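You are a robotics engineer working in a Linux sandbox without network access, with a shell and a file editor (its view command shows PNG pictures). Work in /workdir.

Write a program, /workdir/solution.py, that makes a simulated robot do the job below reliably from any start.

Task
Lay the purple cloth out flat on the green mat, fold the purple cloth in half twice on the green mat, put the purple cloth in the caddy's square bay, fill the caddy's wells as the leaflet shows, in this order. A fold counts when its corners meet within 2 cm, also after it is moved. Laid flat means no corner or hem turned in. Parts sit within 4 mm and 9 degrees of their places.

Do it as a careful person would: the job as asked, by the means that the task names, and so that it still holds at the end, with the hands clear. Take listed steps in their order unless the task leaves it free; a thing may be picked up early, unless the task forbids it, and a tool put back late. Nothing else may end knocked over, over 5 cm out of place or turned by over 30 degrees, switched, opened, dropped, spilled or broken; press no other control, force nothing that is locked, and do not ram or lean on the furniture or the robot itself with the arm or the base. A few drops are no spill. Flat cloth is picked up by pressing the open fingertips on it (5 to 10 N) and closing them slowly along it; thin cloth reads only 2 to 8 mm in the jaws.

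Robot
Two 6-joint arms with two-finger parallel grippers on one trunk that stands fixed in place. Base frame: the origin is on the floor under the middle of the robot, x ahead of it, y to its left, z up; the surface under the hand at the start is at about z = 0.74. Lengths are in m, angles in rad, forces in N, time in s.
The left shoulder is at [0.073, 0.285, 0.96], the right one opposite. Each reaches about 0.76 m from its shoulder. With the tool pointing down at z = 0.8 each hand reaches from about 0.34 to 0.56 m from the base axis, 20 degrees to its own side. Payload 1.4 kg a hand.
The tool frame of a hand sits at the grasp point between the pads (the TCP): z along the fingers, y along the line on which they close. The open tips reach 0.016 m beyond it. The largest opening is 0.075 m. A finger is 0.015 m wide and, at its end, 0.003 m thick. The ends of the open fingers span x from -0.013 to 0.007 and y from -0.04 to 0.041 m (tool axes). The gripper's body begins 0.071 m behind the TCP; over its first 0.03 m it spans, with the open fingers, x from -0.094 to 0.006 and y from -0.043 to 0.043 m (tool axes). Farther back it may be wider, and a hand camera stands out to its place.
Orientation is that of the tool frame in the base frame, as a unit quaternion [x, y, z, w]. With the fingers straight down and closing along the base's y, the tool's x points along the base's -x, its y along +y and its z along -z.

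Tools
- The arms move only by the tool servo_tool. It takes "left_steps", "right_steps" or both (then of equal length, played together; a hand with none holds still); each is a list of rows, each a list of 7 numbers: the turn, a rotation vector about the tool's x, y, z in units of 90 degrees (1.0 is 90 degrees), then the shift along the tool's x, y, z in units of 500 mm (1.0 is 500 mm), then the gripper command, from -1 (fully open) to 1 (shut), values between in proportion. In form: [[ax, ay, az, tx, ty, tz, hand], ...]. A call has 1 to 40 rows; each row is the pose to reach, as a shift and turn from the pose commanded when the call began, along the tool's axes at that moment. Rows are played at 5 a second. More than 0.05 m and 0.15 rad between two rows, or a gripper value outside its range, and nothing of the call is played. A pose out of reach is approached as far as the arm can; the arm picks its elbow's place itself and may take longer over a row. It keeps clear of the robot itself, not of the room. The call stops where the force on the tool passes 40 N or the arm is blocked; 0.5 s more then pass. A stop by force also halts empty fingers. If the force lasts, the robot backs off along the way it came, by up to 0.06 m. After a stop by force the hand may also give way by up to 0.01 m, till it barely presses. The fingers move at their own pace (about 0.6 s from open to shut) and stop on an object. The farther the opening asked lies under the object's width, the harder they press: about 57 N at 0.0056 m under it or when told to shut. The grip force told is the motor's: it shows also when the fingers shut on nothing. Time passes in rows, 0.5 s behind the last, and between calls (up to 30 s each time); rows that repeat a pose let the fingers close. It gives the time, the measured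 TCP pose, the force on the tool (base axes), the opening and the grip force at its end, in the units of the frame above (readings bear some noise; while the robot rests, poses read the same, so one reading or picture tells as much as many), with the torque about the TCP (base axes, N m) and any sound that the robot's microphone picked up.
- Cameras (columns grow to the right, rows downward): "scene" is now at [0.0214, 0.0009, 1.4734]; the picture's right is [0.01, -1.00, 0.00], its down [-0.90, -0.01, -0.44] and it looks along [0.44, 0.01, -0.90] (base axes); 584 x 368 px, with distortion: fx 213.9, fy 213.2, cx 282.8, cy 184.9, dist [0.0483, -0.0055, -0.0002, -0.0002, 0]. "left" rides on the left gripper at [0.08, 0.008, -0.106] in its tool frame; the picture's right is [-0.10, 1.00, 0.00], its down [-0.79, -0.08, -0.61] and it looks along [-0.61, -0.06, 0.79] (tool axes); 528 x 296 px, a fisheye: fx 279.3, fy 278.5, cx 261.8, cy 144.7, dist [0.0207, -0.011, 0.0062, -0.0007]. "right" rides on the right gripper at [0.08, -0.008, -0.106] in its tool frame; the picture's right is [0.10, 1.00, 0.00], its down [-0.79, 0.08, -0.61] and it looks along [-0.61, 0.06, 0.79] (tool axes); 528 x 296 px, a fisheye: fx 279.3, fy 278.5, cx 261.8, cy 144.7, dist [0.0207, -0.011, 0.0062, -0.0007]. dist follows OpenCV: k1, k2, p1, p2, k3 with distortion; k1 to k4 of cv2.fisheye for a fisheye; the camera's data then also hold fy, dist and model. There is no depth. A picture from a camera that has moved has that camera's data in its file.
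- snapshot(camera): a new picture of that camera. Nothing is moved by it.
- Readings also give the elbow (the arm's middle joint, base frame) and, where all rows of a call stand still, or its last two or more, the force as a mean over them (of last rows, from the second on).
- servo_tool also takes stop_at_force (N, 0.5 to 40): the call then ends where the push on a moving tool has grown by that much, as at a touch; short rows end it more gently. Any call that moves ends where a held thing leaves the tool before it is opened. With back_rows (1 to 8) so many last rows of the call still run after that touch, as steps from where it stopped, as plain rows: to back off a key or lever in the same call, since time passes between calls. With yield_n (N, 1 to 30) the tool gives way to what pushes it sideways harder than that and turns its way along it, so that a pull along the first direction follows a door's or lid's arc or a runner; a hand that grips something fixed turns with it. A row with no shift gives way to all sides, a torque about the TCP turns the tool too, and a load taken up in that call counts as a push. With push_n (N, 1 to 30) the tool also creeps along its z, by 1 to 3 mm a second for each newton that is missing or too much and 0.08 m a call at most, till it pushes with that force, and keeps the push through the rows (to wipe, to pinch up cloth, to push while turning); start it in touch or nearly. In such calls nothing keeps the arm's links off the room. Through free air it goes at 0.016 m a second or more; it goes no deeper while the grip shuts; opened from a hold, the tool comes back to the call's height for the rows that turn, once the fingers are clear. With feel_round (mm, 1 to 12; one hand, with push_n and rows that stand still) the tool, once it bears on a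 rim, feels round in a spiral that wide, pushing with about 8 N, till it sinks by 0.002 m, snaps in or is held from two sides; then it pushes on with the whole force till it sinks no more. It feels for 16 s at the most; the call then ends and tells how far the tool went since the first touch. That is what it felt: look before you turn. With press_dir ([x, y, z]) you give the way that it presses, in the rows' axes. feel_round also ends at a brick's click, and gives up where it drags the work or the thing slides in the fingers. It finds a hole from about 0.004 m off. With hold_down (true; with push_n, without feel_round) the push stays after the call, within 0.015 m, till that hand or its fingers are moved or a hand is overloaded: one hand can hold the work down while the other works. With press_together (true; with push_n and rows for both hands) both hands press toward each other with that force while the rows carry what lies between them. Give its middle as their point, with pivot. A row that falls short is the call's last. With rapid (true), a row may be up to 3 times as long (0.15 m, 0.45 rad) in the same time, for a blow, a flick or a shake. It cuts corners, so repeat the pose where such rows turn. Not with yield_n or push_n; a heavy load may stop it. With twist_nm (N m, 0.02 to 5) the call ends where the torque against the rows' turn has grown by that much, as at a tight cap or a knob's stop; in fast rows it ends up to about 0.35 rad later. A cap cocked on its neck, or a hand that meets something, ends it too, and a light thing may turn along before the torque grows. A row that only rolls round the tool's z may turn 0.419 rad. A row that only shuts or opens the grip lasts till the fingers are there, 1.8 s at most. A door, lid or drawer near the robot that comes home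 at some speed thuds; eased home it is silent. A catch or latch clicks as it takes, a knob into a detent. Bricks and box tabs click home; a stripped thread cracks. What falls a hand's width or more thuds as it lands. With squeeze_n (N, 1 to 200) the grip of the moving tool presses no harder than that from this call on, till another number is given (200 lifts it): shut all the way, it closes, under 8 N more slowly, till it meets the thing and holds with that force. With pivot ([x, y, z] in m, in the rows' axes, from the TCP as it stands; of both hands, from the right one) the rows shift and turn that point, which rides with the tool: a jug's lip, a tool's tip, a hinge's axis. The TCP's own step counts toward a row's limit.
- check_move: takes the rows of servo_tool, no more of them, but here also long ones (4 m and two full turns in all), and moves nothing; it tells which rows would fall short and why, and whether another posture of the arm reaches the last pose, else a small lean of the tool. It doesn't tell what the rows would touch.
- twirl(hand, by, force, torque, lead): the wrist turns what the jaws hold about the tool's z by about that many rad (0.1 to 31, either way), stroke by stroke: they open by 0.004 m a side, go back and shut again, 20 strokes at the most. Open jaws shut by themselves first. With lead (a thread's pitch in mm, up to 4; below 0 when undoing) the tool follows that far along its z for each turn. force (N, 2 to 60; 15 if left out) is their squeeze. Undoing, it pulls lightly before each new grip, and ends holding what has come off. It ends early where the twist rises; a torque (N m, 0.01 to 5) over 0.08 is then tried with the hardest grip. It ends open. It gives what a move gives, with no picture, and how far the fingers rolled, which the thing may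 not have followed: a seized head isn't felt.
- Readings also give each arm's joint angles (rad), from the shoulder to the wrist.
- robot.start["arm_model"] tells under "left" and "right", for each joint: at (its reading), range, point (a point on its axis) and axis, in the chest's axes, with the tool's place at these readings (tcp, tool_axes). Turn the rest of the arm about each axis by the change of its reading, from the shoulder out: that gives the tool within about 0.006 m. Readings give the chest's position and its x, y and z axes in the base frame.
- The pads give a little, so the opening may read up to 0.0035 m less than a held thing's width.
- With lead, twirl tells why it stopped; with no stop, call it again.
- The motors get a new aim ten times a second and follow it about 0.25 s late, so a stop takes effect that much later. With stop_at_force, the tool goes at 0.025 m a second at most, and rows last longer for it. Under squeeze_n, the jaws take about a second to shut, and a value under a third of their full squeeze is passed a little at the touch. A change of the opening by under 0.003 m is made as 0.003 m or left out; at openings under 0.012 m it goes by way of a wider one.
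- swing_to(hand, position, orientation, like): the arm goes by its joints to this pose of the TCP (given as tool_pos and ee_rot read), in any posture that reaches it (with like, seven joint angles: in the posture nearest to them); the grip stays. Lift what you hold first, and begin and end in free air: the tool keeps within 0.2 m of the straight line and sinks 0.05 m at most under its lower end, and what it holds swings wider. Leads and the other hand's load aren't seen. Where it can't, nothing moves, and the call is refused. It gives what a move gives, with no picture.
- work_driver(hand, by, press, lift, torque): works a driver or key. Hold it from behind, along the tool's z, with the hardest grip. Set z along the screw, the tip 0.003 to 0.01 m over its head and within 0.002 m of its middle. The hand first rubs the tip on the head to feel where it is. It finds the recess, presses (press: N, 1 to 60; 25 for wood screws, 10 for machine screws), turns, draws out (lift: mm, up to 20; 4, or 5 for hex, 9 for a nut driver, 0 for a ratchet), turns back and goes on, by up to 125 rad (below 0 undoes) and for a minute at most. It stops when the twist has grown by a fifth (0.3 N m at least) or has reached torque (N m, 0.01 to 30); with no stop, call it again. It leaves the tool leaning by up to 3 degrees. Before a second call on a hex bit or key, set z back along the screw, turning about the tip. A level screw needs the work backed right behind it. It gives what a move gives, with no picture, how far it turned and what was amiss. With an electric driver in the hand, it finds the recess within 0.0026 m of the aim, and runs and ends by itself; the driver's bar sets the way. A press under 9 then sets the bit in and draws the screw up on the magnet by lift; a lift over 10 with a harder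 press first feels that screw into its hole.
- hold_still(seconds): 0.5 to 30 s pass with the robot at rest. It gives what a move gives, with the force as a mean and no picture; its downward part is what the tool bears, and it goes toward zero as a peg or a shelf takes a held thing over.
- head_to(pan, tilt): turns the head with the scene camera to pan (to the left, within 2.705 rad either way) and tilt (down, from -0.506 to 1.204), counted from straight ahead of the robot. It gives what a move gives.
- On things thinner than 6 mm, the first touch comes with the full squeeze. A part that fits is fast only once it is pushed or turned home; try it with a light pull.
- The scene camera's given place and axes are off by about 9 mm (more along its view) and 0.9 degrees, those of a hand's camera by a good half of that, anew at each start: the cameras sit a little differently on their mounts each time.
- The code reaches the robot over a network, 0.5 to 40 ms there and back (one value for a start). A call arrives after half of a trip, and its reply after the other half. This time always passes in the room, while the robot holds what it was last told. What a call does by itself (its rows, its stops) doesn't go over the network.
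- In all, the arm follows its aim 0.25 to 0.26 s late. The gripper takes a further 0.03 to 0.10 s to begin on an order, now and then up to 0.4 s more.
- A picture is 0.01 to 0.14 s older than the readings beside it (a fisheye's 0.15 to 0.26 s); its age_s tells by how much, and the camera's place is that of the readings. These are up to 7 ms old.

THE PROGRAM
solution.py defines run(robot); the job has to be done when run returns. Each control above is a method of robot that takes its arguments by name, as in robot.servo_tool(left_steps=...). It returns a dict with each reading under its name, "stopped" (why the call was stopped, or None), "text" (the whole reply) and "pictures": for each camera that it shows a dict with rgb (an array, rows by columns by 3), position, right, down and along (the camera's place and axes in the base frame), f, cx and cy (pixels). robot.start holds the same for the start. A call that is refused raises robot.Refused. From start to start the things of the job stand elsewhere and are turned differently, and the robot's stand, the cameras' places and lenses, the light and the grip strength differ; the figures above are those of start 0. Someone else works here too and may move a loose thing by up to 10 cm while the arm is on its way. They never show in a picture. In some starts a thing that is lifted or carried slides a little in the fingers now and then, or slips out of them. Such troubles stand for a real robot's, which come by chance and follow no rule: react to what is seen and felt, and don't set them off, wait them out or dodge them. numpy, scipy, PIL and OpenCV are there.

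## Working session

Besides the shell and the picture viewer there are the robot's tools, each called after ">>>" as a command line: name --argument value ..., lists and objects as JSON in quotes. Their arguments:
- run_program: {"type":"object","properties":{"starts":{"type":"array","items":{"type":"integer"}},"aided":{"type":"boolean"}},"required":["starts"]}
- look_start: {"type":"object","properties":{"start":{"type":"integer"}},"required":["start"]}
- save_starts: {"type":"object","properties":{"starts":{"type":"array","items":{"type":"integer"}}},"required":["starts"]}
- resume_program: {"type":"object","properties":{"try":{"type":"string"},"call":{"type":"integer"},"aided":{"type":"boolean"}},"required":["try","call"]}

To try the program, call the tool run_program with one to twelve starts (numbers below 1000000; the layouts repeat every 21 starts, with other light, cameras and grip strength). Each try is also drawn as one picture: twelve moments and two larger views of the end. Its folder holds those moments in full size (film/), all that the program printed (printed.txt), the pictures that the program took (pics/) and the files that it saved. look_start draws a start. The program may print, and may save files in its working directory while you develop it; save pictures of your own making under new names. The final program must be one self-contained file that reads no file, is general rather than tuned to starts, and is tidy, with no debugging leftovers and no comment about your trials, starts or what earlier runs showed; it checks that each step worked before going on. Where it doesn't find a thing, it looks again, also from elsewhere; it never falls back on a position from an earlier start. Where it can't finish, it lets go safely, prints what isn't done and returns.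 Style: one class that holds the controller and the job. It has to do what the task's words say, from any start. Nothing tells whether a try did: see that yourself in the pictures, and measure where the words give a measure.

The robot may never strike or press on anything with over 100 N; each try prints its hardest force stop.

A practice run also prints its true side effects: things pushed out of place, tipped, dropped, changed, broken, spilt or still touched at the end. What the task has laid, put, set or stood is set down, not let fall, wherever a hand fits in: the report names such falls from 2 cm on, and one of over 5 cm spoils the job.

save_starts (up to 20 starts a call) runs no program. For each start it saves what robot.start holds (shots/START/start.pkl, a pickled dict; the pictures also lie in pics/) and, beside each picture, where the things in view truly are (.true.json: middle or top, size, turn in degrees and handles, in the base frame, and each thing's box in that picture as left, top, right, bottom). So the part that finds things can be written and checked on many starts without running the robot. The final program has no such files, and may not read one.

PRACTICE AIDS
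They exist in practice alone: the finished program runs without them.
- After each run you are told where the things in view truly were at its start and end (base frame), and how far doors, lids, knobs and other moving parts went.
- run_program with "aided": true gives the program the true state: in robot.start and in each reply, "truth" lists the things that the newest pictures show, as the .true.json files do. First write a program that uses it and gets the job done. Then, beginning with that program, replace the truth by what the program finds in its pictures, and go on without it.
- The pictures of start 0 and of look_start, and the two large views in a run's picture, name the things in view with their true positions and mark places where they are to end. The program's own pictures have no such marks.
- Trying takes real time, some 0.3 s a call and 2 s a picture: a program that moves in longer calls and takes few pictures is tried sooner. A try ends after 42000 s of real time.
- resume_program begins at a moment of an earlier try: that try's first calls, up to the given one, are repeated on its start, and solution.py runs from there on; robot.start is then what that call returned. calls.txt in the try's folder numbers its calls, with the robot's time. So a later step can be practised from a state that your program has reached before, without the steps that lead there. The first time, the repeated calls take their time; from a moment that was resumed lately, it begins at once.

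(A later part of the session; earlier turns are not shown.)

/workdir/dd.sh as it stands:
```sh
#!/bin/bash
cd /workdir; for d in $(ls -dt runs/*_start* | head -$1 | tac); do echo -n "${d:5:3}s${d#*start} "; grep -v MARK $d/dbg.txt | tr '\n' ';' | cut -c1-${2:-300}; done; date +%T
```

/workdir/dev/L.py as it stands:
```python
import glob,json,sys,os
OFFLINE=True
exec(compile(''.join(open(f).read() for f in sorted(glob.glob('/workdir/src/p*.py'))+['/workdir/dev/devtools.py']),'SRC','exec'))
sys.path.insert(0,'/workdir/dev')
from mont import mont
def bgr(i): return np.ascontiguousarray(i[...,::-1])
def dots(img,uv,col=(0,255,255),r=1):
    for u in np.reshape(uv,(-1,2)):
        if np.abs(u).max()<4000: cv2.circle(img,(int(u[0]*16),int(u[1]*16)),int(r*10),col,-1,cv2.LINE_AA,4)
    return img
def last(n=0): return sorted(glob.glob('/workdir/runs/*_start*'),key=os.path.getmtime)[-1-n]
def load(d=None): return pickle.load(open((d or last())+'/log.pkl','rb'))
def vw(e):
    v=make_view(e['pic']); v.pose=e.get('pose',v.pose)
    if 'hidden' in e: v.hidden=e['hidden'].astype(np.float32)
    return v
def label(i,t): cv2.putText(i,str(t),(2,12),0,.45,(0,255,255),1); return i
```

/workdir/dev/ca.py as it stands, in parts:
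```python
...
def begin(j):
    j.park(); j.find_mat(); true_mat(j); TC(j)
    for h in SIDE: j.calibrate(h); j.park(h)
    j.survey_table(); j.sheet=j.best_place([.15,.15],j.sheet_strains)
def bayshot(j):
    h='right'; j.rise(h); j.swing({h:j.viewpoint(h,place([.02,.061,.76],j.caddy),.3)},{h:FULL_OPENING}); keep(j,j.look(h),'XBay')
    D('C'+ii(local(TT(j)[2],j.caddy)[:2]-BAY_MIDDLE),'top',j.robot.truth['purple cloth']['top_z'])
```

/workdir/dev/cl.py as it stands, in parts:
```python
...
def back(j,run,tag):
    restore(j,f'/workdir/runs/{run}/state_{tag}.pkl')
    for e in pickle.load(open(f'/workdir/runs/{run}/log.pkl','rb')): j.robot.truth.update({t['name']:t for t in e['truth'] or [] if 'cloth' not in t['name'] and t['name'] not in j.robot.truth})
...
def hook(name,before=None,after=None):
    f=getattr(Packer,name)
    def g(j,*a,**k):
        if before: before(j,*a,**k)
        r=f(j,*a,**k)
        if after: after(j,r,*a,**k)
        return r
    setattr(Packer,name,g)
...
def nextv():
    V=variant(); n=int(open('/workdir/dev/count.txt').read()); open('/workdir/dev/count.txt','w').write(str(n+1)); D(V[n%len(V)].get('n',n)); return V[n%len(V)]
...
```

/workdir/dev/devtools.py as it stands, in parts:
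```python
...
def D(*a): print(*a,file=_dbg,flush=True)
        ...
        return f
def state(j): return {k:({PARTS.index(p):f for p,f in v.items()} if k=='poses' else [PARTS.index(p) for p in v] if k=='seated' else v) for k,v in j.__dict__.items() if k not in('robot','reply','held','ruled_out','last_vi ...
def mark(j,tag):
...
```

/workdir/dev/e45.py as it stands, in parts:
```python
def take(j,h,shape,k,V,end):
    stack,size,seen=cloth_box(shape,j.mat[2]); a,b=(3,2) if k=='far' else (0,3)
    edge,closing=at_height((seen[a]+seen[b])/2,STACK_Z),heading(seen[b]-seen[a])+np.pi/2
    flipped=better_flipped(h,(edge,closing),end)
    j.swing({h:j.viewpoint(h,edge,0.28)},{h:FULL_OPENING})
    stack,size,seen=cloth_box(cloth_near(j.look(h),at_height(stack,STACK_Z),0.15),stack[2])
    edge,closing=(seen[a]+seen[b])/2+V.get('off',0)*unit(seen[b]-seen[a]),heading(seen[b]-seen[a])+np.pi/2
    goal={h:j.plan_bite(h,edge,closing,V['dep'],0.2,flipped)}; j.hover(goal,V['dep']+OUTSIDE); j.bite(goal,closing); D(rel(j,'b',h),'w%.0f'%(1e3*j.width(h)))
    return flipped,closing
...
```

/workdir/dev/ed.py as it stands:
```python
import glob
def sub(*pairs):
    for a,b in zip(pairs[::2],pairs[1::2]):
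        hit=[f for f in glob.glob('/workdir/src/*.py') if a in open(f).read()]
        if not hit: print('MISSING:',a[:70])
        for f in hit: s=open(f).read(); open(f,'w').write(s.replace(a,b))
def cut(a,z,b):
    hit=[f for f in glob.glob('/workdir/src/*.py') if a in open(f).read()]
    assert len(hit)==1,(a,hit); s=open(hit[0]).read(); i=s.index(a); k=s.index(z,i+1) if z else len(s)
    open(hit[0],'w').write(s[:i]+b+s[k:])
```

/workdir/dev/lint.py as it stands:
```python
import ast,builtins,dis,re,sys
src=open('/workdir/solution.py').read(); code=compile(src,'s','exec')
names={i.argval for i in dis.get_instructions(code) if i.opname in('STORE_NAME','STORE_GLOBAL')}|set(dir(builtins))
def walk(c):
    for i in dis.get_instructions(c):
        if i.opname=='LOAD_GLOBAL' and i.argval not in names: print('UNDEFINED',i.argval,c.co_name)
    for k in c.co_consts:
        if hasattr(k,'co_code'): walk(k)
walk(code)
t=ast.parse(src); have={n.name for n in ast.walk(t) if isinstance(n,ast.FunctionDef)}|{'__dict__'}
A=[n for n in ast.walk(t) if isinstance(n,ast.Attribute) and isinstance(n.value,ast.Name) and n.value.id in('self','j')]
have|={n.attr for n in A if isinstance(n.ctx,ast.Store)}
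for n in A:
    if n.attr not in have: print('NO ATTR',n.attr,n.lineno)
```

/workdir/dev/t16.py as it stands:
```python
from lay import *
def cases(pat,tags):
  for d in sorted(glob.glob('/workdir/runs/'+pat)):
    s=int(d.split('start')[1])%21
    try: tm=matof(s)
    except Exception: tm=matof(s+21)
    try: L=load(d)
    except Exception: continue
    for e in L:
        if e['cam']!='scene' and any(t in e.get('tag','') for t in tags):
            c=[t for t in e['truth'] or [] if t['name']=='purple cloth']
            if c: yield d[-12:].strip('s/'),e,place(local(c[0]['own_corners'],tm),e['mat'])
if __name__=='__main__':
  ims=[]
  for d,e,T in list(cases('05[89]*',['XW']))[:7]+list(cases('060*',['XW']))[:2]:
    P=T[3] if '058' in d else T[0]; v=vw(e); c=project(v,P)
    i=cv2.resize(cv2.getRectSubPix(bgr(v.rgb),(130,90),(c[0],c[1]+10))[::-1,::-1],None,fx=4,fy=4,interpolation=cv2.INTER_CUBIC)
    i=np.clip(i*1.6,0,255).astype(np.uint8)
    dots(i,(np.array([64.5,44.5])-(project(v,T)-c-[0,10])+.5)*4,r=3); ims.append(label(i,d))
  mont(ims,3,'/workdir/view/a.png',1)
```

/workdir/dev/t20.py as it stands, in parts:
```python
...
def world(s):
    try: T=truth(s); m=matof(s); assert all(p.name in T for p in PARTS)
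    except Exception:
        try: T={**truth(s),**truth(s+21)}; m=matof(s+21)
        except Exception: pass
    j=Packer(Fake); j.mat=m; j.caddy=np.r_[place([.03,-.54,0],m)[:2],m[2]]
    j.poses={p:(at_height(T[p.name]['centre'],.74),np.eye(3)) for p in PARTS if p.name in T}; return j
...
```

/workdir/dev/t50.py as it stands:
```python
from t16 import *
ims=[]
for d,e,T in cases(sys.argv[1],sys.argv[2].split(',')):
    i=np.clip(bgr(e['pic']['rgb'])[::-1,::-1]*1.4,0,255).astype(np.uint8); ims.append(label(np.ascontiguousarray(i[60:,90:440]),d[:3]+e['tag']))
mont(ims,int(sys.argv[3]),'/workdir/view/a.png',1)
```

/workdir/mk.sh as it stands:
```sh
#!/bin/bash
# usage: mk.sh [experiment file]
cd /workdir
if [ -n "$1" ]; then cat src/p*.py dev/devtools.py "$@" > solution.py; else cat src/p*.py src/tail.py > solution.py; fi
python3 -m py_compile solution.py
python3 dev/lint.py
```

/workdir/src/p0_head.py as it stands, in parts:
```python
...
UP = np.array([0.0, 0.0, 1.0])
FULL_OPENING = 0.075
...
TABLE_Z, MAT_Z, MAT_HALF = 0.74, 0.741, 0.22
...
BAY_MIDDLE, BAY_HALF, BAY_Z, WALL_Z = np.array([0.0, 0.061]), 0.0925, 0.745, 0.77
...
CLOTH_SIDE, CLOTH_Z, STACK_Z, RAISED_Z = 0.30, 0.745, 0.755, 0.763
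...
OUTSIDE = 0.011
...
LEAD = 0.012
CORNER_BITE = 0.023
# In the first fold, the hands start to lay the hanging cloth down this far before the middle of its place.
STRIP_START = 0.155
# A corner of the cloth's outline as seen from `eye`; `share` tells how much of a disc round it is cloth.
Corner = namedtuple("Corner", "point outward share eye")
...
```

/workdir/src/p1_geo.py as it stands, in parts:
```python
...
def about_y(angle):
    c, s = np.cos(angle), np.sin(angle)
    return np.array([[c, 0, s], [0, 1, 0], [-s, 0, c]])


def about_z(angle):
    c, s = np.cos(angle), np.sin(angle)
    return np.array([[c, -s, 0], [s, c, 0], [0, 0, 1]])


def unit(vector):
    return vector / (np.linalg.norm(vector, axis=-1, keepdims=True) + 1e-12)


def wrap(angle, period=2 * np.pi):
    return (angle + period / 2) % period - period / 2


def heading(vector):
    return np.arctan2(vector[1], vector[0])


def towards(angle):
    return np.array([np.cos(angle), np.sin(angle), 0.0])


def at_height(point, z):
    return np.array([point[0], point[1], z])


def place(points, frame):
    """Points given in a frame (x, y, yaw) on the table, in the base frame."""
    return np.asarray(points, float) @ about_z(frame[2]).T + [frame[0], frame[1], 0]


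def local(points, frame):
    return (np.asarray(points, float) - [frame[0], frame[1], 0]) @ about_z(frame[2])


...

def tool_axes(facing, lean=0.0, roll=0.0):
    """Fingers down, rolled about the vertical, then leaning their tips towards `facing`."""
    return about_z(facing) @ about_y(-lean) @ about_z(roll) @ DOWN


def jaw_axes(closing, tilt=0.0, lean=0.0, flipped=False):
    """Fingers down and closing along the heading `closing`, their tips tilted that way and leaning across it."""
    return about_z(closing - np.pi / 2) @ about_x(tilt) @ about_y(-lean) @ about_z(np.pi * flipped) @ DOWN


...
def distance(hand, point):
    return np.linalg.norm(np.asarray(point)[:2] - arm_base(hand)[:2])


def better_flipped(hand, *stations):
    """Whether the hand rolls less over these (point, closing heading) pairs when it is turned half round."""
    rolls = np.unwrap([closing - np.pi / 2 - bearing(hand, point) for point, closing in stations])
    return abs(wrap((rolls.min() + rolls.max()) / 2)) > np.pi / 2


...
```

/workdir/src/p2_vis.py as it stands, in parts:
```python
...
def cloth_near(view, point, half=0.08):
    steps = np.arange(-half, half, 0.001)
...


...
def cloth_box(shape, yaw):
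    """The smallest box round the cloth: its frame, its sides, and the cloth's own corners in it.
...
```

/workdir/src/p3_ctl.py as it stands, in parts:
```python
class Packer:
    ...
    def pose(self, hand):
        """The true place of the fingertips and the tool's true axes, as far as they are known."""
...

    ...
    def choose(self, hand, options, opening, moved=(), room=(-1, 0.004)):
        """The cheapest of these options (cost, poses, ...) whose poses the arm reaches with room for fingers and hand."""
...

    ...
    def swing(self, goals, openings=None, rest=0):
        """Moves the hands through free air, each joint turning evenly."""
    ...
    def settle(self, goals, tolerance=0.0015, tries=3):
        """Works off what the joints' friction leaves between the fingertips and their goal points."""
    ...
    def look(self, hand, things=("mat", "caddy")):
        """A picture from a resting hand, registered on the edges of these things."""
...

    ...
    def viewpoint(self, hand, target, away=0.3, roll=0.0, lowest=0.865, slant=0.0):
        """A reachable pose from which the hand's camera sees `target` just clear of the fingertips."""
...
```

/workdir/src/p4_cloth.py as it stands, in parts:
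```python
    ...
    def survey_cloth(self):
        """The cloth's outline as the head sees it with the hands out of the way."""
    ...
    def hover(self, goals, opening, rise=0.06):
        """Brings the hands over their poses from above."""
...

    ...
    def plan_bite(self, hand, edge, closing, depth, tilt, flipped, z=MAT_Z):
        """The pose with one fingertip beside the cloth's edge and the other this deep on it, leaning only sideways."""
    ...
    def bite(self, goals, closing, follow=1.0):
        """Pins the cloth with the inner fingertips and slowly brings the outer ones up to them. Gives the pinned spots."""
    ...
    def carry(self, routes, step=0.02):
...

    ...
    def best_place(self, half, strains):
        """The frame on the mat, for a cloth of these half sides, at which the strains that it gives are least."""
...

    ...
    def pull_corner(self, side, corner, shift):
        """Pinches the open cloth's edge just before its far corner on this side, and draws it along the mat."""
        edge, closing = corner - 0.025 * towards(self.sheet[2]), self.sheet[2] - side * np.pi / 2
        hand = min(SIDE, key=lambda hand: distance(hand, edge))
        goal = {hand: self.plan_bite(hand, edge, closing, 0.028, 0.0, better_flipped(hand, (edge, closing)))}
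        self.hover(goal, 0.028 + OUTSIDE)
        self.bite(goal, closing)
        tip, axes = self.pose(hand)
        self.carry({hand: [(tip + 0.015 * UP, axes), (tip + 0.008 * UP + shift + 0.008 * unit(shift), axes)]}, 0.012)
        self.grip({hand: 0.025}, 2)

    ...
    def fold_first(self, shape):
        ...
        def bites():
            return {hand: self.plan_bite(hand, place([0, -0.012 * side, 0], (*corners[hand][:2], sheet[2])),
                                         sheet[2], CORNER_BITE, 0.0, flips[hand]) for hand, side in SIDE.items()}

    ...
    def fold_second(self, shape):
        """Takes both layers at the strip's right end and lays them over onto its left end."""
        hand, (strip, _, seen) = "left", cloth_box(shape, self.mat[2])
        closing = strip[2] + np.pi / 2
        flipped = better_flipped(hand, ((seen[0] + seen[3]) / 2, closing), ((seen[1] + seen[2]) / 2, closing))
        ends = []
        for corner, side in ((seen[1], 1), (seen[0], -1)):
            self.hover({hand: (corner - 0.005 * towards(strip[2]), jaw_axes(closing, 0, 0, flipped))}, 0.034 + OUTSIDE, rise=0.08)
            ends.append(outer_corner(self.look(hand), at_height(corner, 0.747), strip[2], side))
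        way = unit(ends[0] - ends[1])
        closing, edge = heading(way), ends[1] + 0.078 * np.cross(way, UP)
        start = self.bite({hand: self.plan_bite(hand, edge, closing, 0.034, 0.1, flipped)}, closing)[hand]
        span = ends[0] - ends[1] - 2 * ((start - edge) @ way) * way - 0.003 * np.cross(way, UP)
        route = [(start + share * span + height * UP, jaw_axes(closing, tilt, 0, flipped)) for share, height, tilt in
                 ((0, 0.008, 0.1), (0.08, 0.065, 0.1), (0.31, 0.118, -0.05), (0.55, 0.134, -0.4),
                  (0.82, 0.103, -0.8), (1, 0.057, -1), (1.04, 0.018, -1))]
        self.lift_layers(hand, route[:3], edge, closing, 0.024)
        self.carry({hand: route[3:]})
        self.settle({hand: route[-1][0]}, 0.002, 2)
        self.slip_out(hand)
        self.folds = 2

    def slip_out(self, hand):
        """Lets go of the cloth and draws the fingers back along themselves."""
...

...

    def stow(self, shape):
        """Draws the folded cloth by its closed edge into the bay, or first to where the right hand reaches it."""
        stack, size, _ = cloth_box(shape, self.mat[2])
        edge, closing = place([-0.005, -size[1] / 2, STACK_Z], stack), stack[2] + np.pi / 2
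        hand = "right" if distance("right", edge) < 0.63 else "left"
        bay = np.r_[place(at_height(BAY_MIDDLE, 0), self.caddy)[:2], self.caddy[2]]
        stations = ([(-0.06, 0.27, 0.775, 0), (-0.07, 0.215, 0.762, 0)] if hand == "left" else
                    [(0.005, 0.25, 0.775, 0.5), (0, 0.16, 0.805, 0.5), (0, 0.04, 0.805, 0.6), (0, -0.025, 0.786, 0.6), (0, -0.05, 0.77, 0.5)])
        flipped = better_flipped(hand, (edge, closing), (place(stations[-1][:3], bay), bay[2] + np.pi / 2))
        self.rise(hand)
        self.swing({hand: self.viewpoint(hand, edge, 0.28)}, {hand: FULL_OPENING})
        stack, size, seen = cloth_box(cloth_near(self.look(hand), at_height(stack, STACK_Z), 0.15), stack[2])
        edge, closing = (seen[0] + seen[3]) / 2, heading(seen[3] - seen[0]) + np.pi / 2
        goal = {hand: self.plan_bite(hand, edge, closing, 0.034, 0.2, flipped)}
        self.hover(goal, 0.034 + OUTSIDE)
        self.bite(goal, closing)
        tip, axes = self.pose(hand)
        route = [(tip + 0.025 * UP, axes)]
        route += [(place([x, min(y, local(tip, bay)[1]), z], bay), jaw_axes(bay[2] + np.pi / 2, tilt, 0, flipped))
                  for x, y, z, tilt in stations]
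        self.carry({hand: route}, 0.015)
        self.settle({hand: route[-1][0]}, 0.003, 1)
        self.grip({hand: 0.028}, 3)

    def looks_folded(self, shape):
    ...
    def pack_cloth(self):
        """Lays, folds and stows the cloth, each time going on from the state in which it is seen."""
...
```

View /workdir/view/a.png

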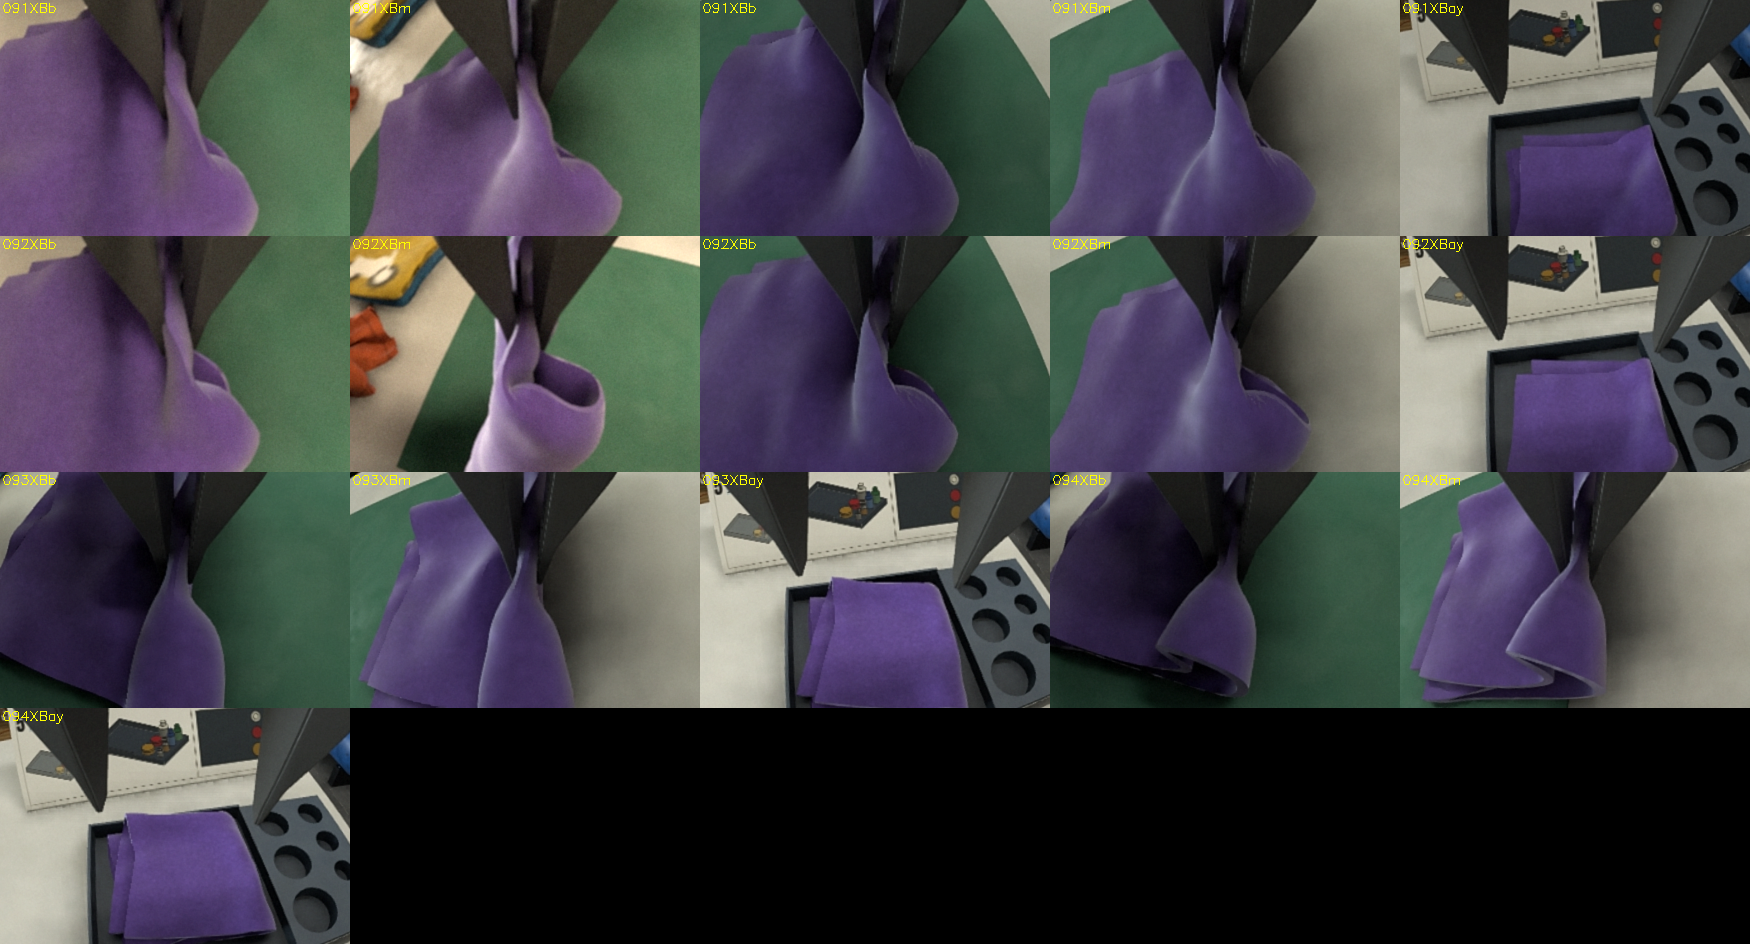

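```bash
cd /workdir && cat >> dev/ed.py <<'E'
import re
def swap(name,new):
    for p in glob.glob('/workdir/src/*.py'):
        s=open(p).read(); m=re.search(r'^    def %s\(.*?(?=\n    def |\n    @|\n    # ----|\Z)'%name,s,re.S|re.M)
        if m: open(p,'w').write(s[:m.start()]+new+s[m.end()+(0 if new else 1):]); return
    print('MISSING',name)
E
cd dev && python3 - <<'E'
from ed import *
swap('plan_bite','''    def plan_bite(self, hand, edge, closing, depth, tilt, flipped, onward=()):
        """The pose with one fingertip beside the cloth's edge and the other this deep on it, leaning only sideways.

        It is followed by poses for the `onward` stations (point, closing, tilt), which keep the pinched edge level.
        """
        options = []
        for lean, swivel in product(np.arange(-0.8, 0.81, 0.05), (0, 0.15, -0.15, 0.3, -0.3)):
            axes = jaw_axes(closing + swivel, tilt, lean, flipped)
            inner = at_height(edge + depth * towards(closing), MAT_Z + 0.005 * abs(axes[2, 0]) + tilt * (depth + OUTSIDE) / 2)
            poses = [(inner - (depth + OUTSIDE) / 2 * towards(closing + swivel), axes)]
            poses += [(point, about_z(way) @ about_y(tilt - tilted) @ about_z(-closing) @ axes) for point, way, tilted in onward]
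            options.append((abs(lean) + 1.5 * abs(swivel), poses))
        return self.choose(hand, options, depth + OUTSIDE)[0]
''')
swap('stow','''    def stow(self, shape):
        """Draws the folded cloth by its closed edge into the bay, or first to where the right hand reaches it."""
        stack, size, _ = cloth_box(shape, self.mat[2])
        edge = place([0, -size[1] / 2, STACK_Z], stack)
        hand = "right" if distance("right", edge) < 0.63 else "left"
        self.swing({hand: self.viewpoint(hand, edge, 0.28)}, {hand: FULL_OPENING})
        seen = cloth_box(cloth_near(self.look(hand), at_height(stack, STACK_Z), 0.15), stack[2])[2]
        edge, closing = seen[0] + (0.5 + STOW_ASIDE / 0.15) * (seen[3] - seen[0]), heading(seen[3] - seen[0]) + np.pi / 2
        bay = np.r_[place(at_height(BAY_MIDDLE + [STOW_ASIDE - 0.008, 0], 0), self.caddy)[:2], self.caddy[2]]
        start = local(edge, bay)
        if hand == "left":
            stations = [(start[0], start[1] - 0.02, 0.768, 0), (start[0], 0.25, 0.768, 0), (start[0], 0.225, 0.762, 0)]
        else:
            steer = np.arctan2(-start[0], start[1] - 0.06)
            stations = [(0.85 * start[0], start[1] - 0.02, 0.775, steer), (0.25 * start[0], 0.14, 0.8, steer), (0, 0.04, 0.8, steer / 2),
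                        (0, -0.025, 0.786, 0), (0, -0.05, 0.77, 0)]
        onward = [(place([x, y, z], bay), bay[2] + np.pi / 2 + steer, 0.3) for x, y, z, steer in stations]
        pose, *route = self.plan_bite(hand, edge, closing, 0.034, 0.2, better_flipped(hand, (edge, closing), onward[-1][:2]), onward)
        self.hover({hand: pose}, 0.034 + OUTSIDE)
        pinned = self.bite({hand: pose}, closing)[hand]
        self.carry({hand: [(pinned + 0.02 * UP, pose[1])] + route}, 0.015)
        self.settle({hand: route[-1][0]}, 0.003, 1)
        self.slip_out(hand)
''')
sub("better_flipped(hand, (edge, closing)))}\n        self.hover(goal, 0.028","better_flipped(hand, (edge, closing)))[0]}\n        self.hover(goal, 0.028",
"CORNER_BITE, 0.0, flips[hand]) for","CORNER_BITE, 0.0, flips[hand])[0] for","0.034, 0.1, flipped)}, closing)","0.034, 0.1, flipped)[0]}, closing)",
"CORNER_BITE = 0.023\n","CORNER_BITE = 0.023\n# The folded cloth is drawn by a spot this far from the middle of its edge, away from the stiff closed corner.\nSTOW_ASIDE = -0.008\n")
E
cd ..; cat > dev/e46.py <<'E'
def _pb(j,r,h,e,c,d,t,f,on=()):
    if on: D(h[0]+'%.1f'%r[0][1][2,0])
hook('plan_bite',after=_pb)
def experiment(j):
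    if j.reply['t']>1:
        V=nextv(); back(j,*V['at']); j.folds=V.get('folds',j.folds); lf=j.lay_flat; j.lay_flat=lambda: (setattr(j,'lay_flat',lf),j.survey_cloth())[1]
    else: begin(j)
    j.pack_cloth(); bayshot(j)
E
cat > dev/variant.txt <<'E'
[dict(at=('086_start43','end'),folds=2),dict(at=('083_start44','end'),folds=2)]
E
echo 0 > dev/count.txt; ./mk.sh dev/cl.py dev/pa.py dev/ca.py dev/e46.py; grep -B1 head_to runs/083_start44/calls.txt | tail -2; python3 - <<'E'
import sys; sys.path.insert(0,'/workdir/dev')
from L import *
print(np.abs(about_z(1.)@about_y(.2-.7)@about_z(-.4)@jaw_axes(.4,.2,.3,1)-jaw_axes(1.,.7,.3,1)).max())
E
```

```text
142 252.7 s snapshot
143 255.2 s head_to
2.7755575615628914e-16
```

>>> resume_program --try "086_start43" --call 155 --aided true

```text
start 43: the program crashed; ended at 275 s after 3 calls; force stops 0; side effects: none; picture: runs/095_start43/film.png
truly, at the start (base frame, m): purple cloth middle [0.424, -0.207, 0.749], its own corners [[0.522, -0.254, 0.762], [0.242, -0.185, 0.766], [0.299, -0.187, 0.748], [0.587, -0.154, 0.743]], 43% lying open; green mat top [0.443, 0.087, 0.741], turned -84.0 degrees; caddy's square bay top [0.526, -0.386, 0.745], turned -84.0 degrees; wax tin middle [0.265, -0.42, 0.76], turned 27.0 degrees; chrome paste tin middle [0.364, -0.424, 0.76], turned 151.0 degrees; alloy polish bottle middle [0.278, -0.541, 0.782], turned 158.0 degrees; touch-up paint bottle middle [0.348, -0.5, 0.77], turned -160.0 degrees; visor spray bottle middle [0.312, -0.651, 0.785], turned 33.0 degrees; saddle soap bottle middle [0.374, -0.335, 0.78], turned 28.0 degrees; spoke brush middle [0.405, -0.608, 0.777], turned 71.0 degrees; caddy middle [0.532, -0.446, 0.755], turned -84.0 degrees
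truly, at the end (base frame, m): purple cloth middle [0.318, 0.206, 0.755], its own corners [[0.256, 0.283, 0.756], [0.238, 0.268, 0.752], [0.239, 0.27, 0.744], [0.244, 0.265, 0.761]], 27% lying open; green mat top [0.443, 0.087, 0.741], turned -84.0 degrees; caddy's square bay top [0.526, -0.386, 0.745], turned -84.0 degrees; wax tin middle [0.265, -0.42, 0.76], turned 27.0 degrees; chrome paste tin middle [0.364, -0.424, 0.76], turned 151.0 degrees; alloy polish bottle middle [0.278, -0.541, 0.782], turned 158.0 degrees; touch-up paint bottle middle [0.348, -0.5, 0.77], turned -160.0 degrees; visor spray bottle middle [0.312, -0.651, 0.785], turned 33.0 degrees; saddle soap bottle middle [0.374, -0.335, 0.78], turned 28.0 degrees; spoke brush middle [0.405, -0.608, 0.777], turned 71.0 degrees; orange t-shirt middle [0.258, 0.457, 0.777], its own corners (two of the hem, then the upper outer ends) [[0.184, 0.448, 0.741], [0.253, 0.469, 0.741], [0.321, 0.368, 0.741], [0.198, 0.534, 0.741]], the middle of its top edge [0.337, 0.455, 0.747], 19% lying open
Traceback (most recent call last):
  File "solution.py", line 1954, in run
    np.save('lag.npy',spy.lag); pickle.dump(spy.pics,open('log.pkl','wb')); mark(j,'end'); robot.head_to(pan=2.5,tilt=-.4)
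                                                                            ~~~~^^^^^^^^^
  File "solution.py", line 1934, in mark
    pickle.dump(state(j),open(f'state_{tag}.pkl','wb')); D('MARK',tag,j.robot.n,'t',round(j.reply['t']))
    ~~~~~~~~~~~^^^^^^^^^^^^^^^^^^^^^^^^^^^^^^^^^^^^^^^^
_pickle.PicklingError: Can't pickle <class '<run_path>.Packer'>: import of module '<run_path>' failed
```

>>> resume_program --try "083_start44" --call 142 --aided true

```text
start 44: the program crashed; ended at 257 s after 3 calls; force stops 0; side effects: none; picture: runs/096_start44/film.png
truly, at the start (base frame, m): purple cloth middle [0.501, 0.01, 0.749], its own corners [[0.594, -0.045, 0.762], [0.322, 0.05, 0.766], [0.378, 0.042, 0.748], [0.668, 0.048, 0.743]], 43% lying open; green mat top [0.548, 0.301, 0.741], turned -89.0 degrees; caddy's square bay top [0.585, -0.177, 0.745], turned -89.0 degrees; wax tin middle [0.412, -0.128, 0.76], turned -57.0 degrees; chrome paste tin middle [0.372, -0.392, 0.76], turned -126.0 degrees; alloy polish bottle middle [0.427, -0.319, 0.782], turned -61.0 degrees; touch-up paint bottle middle [0.361, -0.295, 0.77], turned 110.0 degrees; visor spray bottle middle [0.364, -0.221, 0.785], turned -42.0 degrees; saddle soap bottle middle [0.31, -0.083, 0.78], turned 64.0 degrees; spoke brush middle [0.422, -0.212, 0.777], turned 42.0 degrees
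truly, at the end (base frame, m): purple cloth middle [0.449, 0.332, 0.753], its own corners [[0.383, 0.407, 0.755], [0.377, 0.402, 0.753], [0.37, 0.399, 0.745], [0.373, 0.393, 0.763]], 28% lying open; green mat top [0.548, 0.301, 0.741], turned -89.0 degrees; caddy's square bay top [0.585, -0.177, 0.745], turned -89.0 degrees; wax tin middle [0.412, -0.128, 0.76], turned -57.0 degrees; chrome paste tin middle [0.372, -0.392, 0.76], turned -126.0 degrees; alloy polish bottle middle [0.427, -0.319, 0.782], turned -61.0 degrees; touch-up paint bottle middle [0.361, -0.295, 0.77], turned 110.0 degrees; visor spray bottle middle [0.364, -0.221, 0.785], turned -42.0 degrees; saddle soap bottle middle [0.31, -0.083, 0.78], turned 64.0 degrees; spoke brush middle [0.422, -0.212, 0.777], turned 42.0 degrees; orange t-shirt middle [0.397, 0.687, 0.778], its own corners (two of the hem, then the upper outer ends) [[0.324, 0.685, 0.741], [0.395, 0.7, 0.741], [0.453, 0.592, 0.741], [0.346, 0.769, 0.741]], the middle of its top edge [0.477, 0.678, 0.747], 19% lying open
Traceback (most recent call last):
  File "solution.py", line 1954, in run
    np.save('lag.npy',spy.lag); pickle.dump(spy.pics,open('log.pkl','wb')); mark(j,'end'); robot.head_to(pan=2.5,tilt=-.4)
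                                                                            ~~~~^^^^^^^^^
  File "solution.py", line 1934, in mark
    pickle.dump(state(j),open(f'state_{tag}.pkl','wb')); D('MARK',tag,j.robot.n,'t',round(j.reply['t']))
    ~~~~~~~~~~~^^^^^^^^^^^^^^^^^^^^^^^^^^^^^^^^^^^^^^^^
_pickle.PicklingError: Can't pickle <class '<run_path>.Packer'>: import of module '<run_path>' failed
```

```bash
cd /workdir && ./dd.sh 2
```

```text
095s43 0;EXC PicklingError("Can't pickle <class '<run_path>.Packer'>: import of module '<run_path>' failed") ['experiment:2048', 'pack_cloth:1586', '<lambda>:2046', '_sc:2029'];
096s44 1;EXC PicklingError("Can't pickle <class '<run_path>.Packer'>: import of module '<run_path>' failed") ['experiment:2048', 'pack_cloth:1586', '<lambda>:2046', '_sc:2029'];
11:09:42
```

```bash
cd /workdir && sed -i "s/'ruled_out','last_view')/'ruled_out','last_view','lay_flat')/" dev/devtools.py && echo 0 > dev/count.txt; ./mk.sh dev/cl.py dev/pa.py dev/ca.py dev/e46.py
```

```text
(no output)
```

>>> resume_program --try "086_start43" --call 155 --aided true

```text
start 43: the program ran to its end; ended at 324 s after 33 calls; force stops 0; side effects: none; picture: runs/097_start43/film.png
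truly, at the start (base frame, m): purple cloth middle [0.424, -0.207, 0.749], its own corners [[0.522, -0.254, 0.762], [0.242, -0.185, 0.766], [0.299, -0.187, 0.748], [0.587, -0.154, 0.743]], 43% lying open; green mat top [0.443, 0.087, 0.741], turned -84.0 degrees; caddy's square bay top [0.526, -0.386, 0.745], turned -84.0 degrees; wax tin middle [0.265, -0.42, 0.76], turned 27.0 degrees; chrome paste tin middle [0.364, -0.424, 0.76], turned 151.0 degrees; alloy polish bottle middle [0.278, -0.541, 0.782], turned 158.0 degrees; touch-up paint bottle middle [0.348, -0.5, 0.77], turned -160.0 degrees; visor spray bottle middle [0.312, -0.651, 0.785], turned 33.0 degrees; saddle soap bottle middle [0.374, -0.335, 0.78], turned 28.0 degrees; spoke brush middle [0.405, -0.608, 0.777], turned 71.0 degrees; caddy middle [0.532, -0.446, 0.755], turned -84.0 degrees
truly, at the end (base frame, m):
```

>>> resume_program --try "083_start44" --call 142 --aided true

```text
start 44: the program ran to its end; ended at 334 s after 52 calls; force stops 0; side effects: none; picture: runs/098_start44/film.png
truly, at the start (base frame, m): purple cloth middle [0.501, 0.01, 0.749], its own corners [[0.594, -0.045, 0.762], [0.322, 0.05, 0.766], [0.378, 0.042, 0.748], [0.668, 0.048, 0.743]], 43% lying open; green mat top [0.548, 0.301, 0.741], turned -89.0 degrees; caddy's square bay top [0.585, -0.177, 0.745], turned -89.0 degrees; wax tin middle [0.412, -0.128, 0.76], turned -57.0 degrees; chrome paste tin middle [0.372, -0.392, 0.76], turned -126.0 degrees; alloy polish bottle middle [0.427, -0.319, 0.782], turned -61.0 degrees; touch-up paint bottle middle [0.361, -0.295, 0.77], turned 110.0 degrees; visor spray bottle middle [0.364, -0.221, 0.785], turned -42.0 degrees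; saddle soap bottle middle [0.31, -0.083, 0.78], turned 64.0 degrees; spoke brush middle [0.422, -0.212, 0.777], turned 42.0 degrees
truly, at the end (base frame, m):
```

```bash
cd /workdir && ./dd.sh 2
```

```text
097s43 0;@3 A18/11 B-2/-2 D4/-6 M24;r-0.1;@25 A18/9 B-2/-2 D10/-8 M23;C(-82 66) top 0.777;
098s44 1;@3 A14/7 B8/3 D3/-6 M17;l-0.2;@23 A13/-2 B8/-7 D3/-16 M17;r-0.4;@44 A0/-11 B3/-1 D-9/-32 M33;C(-88 74) top 0.794;
11:17:46
```

```bash
cd /workdir/dev; python3 t50.py '09[78]_start4*' stow,XBay 5; ls ../runs/098_start44/film
```

```text
00_253s.png
01_257s.png
02_272s.png
03_272s.png
04_287s.png
05_287s.png
06_302s.png
07_321s.png
08_321s.png
09_321s.png
10_334s.png
11_334s.png
```

View /workdir/view/a.png

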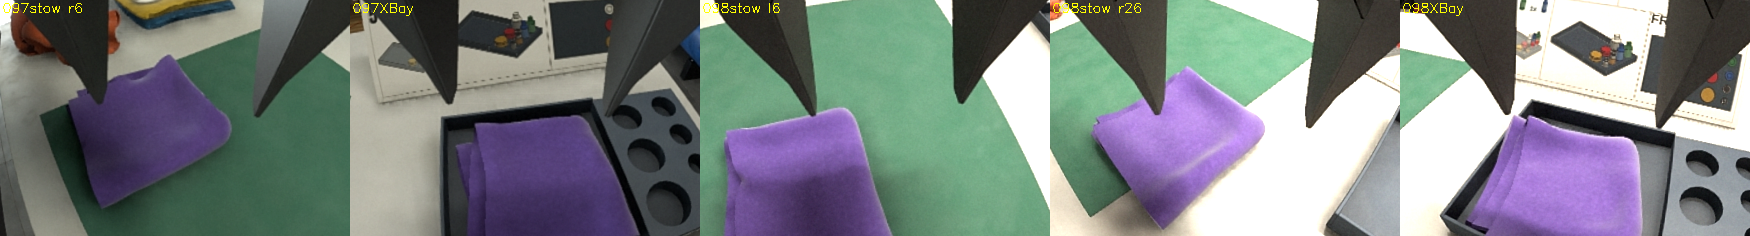

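```bash
cd /workdir/dev && python3 - <<'E'
from ed import *
cut("        start = local(edge, bay)\n","        pose, *route = self.plan_bite",'''        start = local(edge + 0.034 * towards(closing), bay)
        if hand == "left":
            track, heights = towing_track(start, closing - bay[2], [-0.07, 0.225], 0), ((0.225, 0.26), (0.76, 0.768))
        else:
            track = towing_track(start, closing - bay[2], [0, -0.048], 0.5)
            heights = (-0.048, -0.025, 0.04, 0.14, 0.26), (0.77, 0.786, 0.8, 0.8, 0.772)
        onward = [(place([x, y, np.interp(y, *heights)], bay), bay[2] + trailing, 0.3) for x, y, trailing in track]
''')
sub("[STOW_ASIDE - 0.008, 0]","[STOW_ASIDE - 0.006, 0]","def tool_axes(",'''def towing_track(start, trailing, end, oversteer):
    """Stations (x, y, heading of the tail) for towing the folded cloth down the y axis so that it arrives straight."""
    head, track = at_height(start, 0), []
    tail = head + TOWED_LENGTH * towards(trailing)
    for y in np.linspace(start[1], end[1], 16)[1:]:
        most = 0.8 * abs(head[1] - y)
        head = np.array([np.clip(end[0] - oversteer * (tail[0] - end[0]), head[0] - most, head[0] + most), y, 0])
        tail = head + TOWED_LENGTH * unit(tail - head)
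        track.append((head[0], y, heading(tail - head)))
    return track


def tool_axes(''',"STOW_ASIDE = -0.008\n","STOW_ASIDE = -0.008\n# It trails as if it ran on an axle this far behind the fingers.\nTOWED_LENGTH = 0.1\n")
E
cd ..; ./mk.sh dev/cl.py dev/pa.py dev/ca.py dev/e46.py; cd dev; cat > t52.py <<'E'
from t20 import *
for s in range(21):
    j=world(s); st=j.best_place([.085,.15],j.strip_strains); edge=place([-.008,0,.755],st); closing=st[2]+np.pi/2; o=[]
    bay=np.r_[place(at_height(BAY_MIDDLE+[-.014,0],0),j.caddy)[:2],j.caddy[2]]
    for _ in range(2):
        hand='right' if distance('right',edge)<.63 else 'left'; start=local(edge+.034*towards(closing),bay)
        tr=towing_track(start,closing-bay[2],*(([-.07,.225],0) if hand=='left' else ([0,-.048],.5)))
        on=[(place([x,y,.765 if hand=='left' else np.interp(y,(-0.048,-0.025,0.04,0.14,0.26),(0.77,0.786,0.8,0.8,0.772))],bay),bay[2]+t,.3) for x,y,t in tr]
        try: P=j.plan_bite(hand,edge,closing,.034,.2,better_flipped(hand,(edge,closing),on[-1][:2]),on); R=P[0][1]; o.append('%s d%.2f l%.2f s%.2f'%(hand[0],distance(hand,edge),R[2,0],wrap(heading(R[:,1])-closing,np.pi)))
        except Trouble: o.append(hand[0]+' FAIL d%.2f'%distance(hand,edge))
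        if hand=='right': break
        closing=on[-1][1]; edge=on[-1][0]-.034*towards(closing)
    print(s,*o,end=' | ')
E
python3 t52.py
```

```text
0 r d0.60 l-0.43 s0.00 | 1 r d0.52 l-0.24 s0.00 | 2 l d0.40 l-0.34 s0.00 r d0.54 l-0.43 s0.00 | 3 l d0.46 l-0.43 s0.00 r d0.59 l-0.51 s0.00 | 4 l d0.44 l-0.10 s0.00 r d0.56 l-0.29 s0.00 | 5 l d0.35 l-0.29 s0.00 r d0.55 l-0.51 s-0.15 | 6 r d0.53 l-0.19 s0.00 | 7 l d0.32 l-0.00 s0.00 r d0.55 l-0.51 s0.00 | 8 l d0.34 l-0.00 s0.00 r d0.55 l-0.29 s0.00 | 9 l d0.33 l-0.00 s0.00 r d0.53 l-0.55 s-0.30 | 10 l d0.39 l-0.10 s0.00 r d0.56 l-0.43 s0.00 | 11 r d0.57 l-0.51 s-0.15 | 12 r d0.54 l-0.29 s0.00 | 13 r d0.53 l-0.43 s0.00 | 14 l d0.41 l-0.24 s0.00 r d0.57 l-0.51 s0.00 | 15 l d0.45 l-0.24 s0.00 r d0.58 l-0.47 s0.00 | 16 r d0.57 l-0.51 s0.00 | 17 l d0.42 l-0.05 s0.00 r d0.58 l-0.43 s0.00 | 18 r d0.55 l-0.29 s0.00 | 19 l d0.33 l-0.10 s0.00 r d0.54 l-0.63 s-0.30 | 20 r d0.56 l-0.51 s0.00 | 
```

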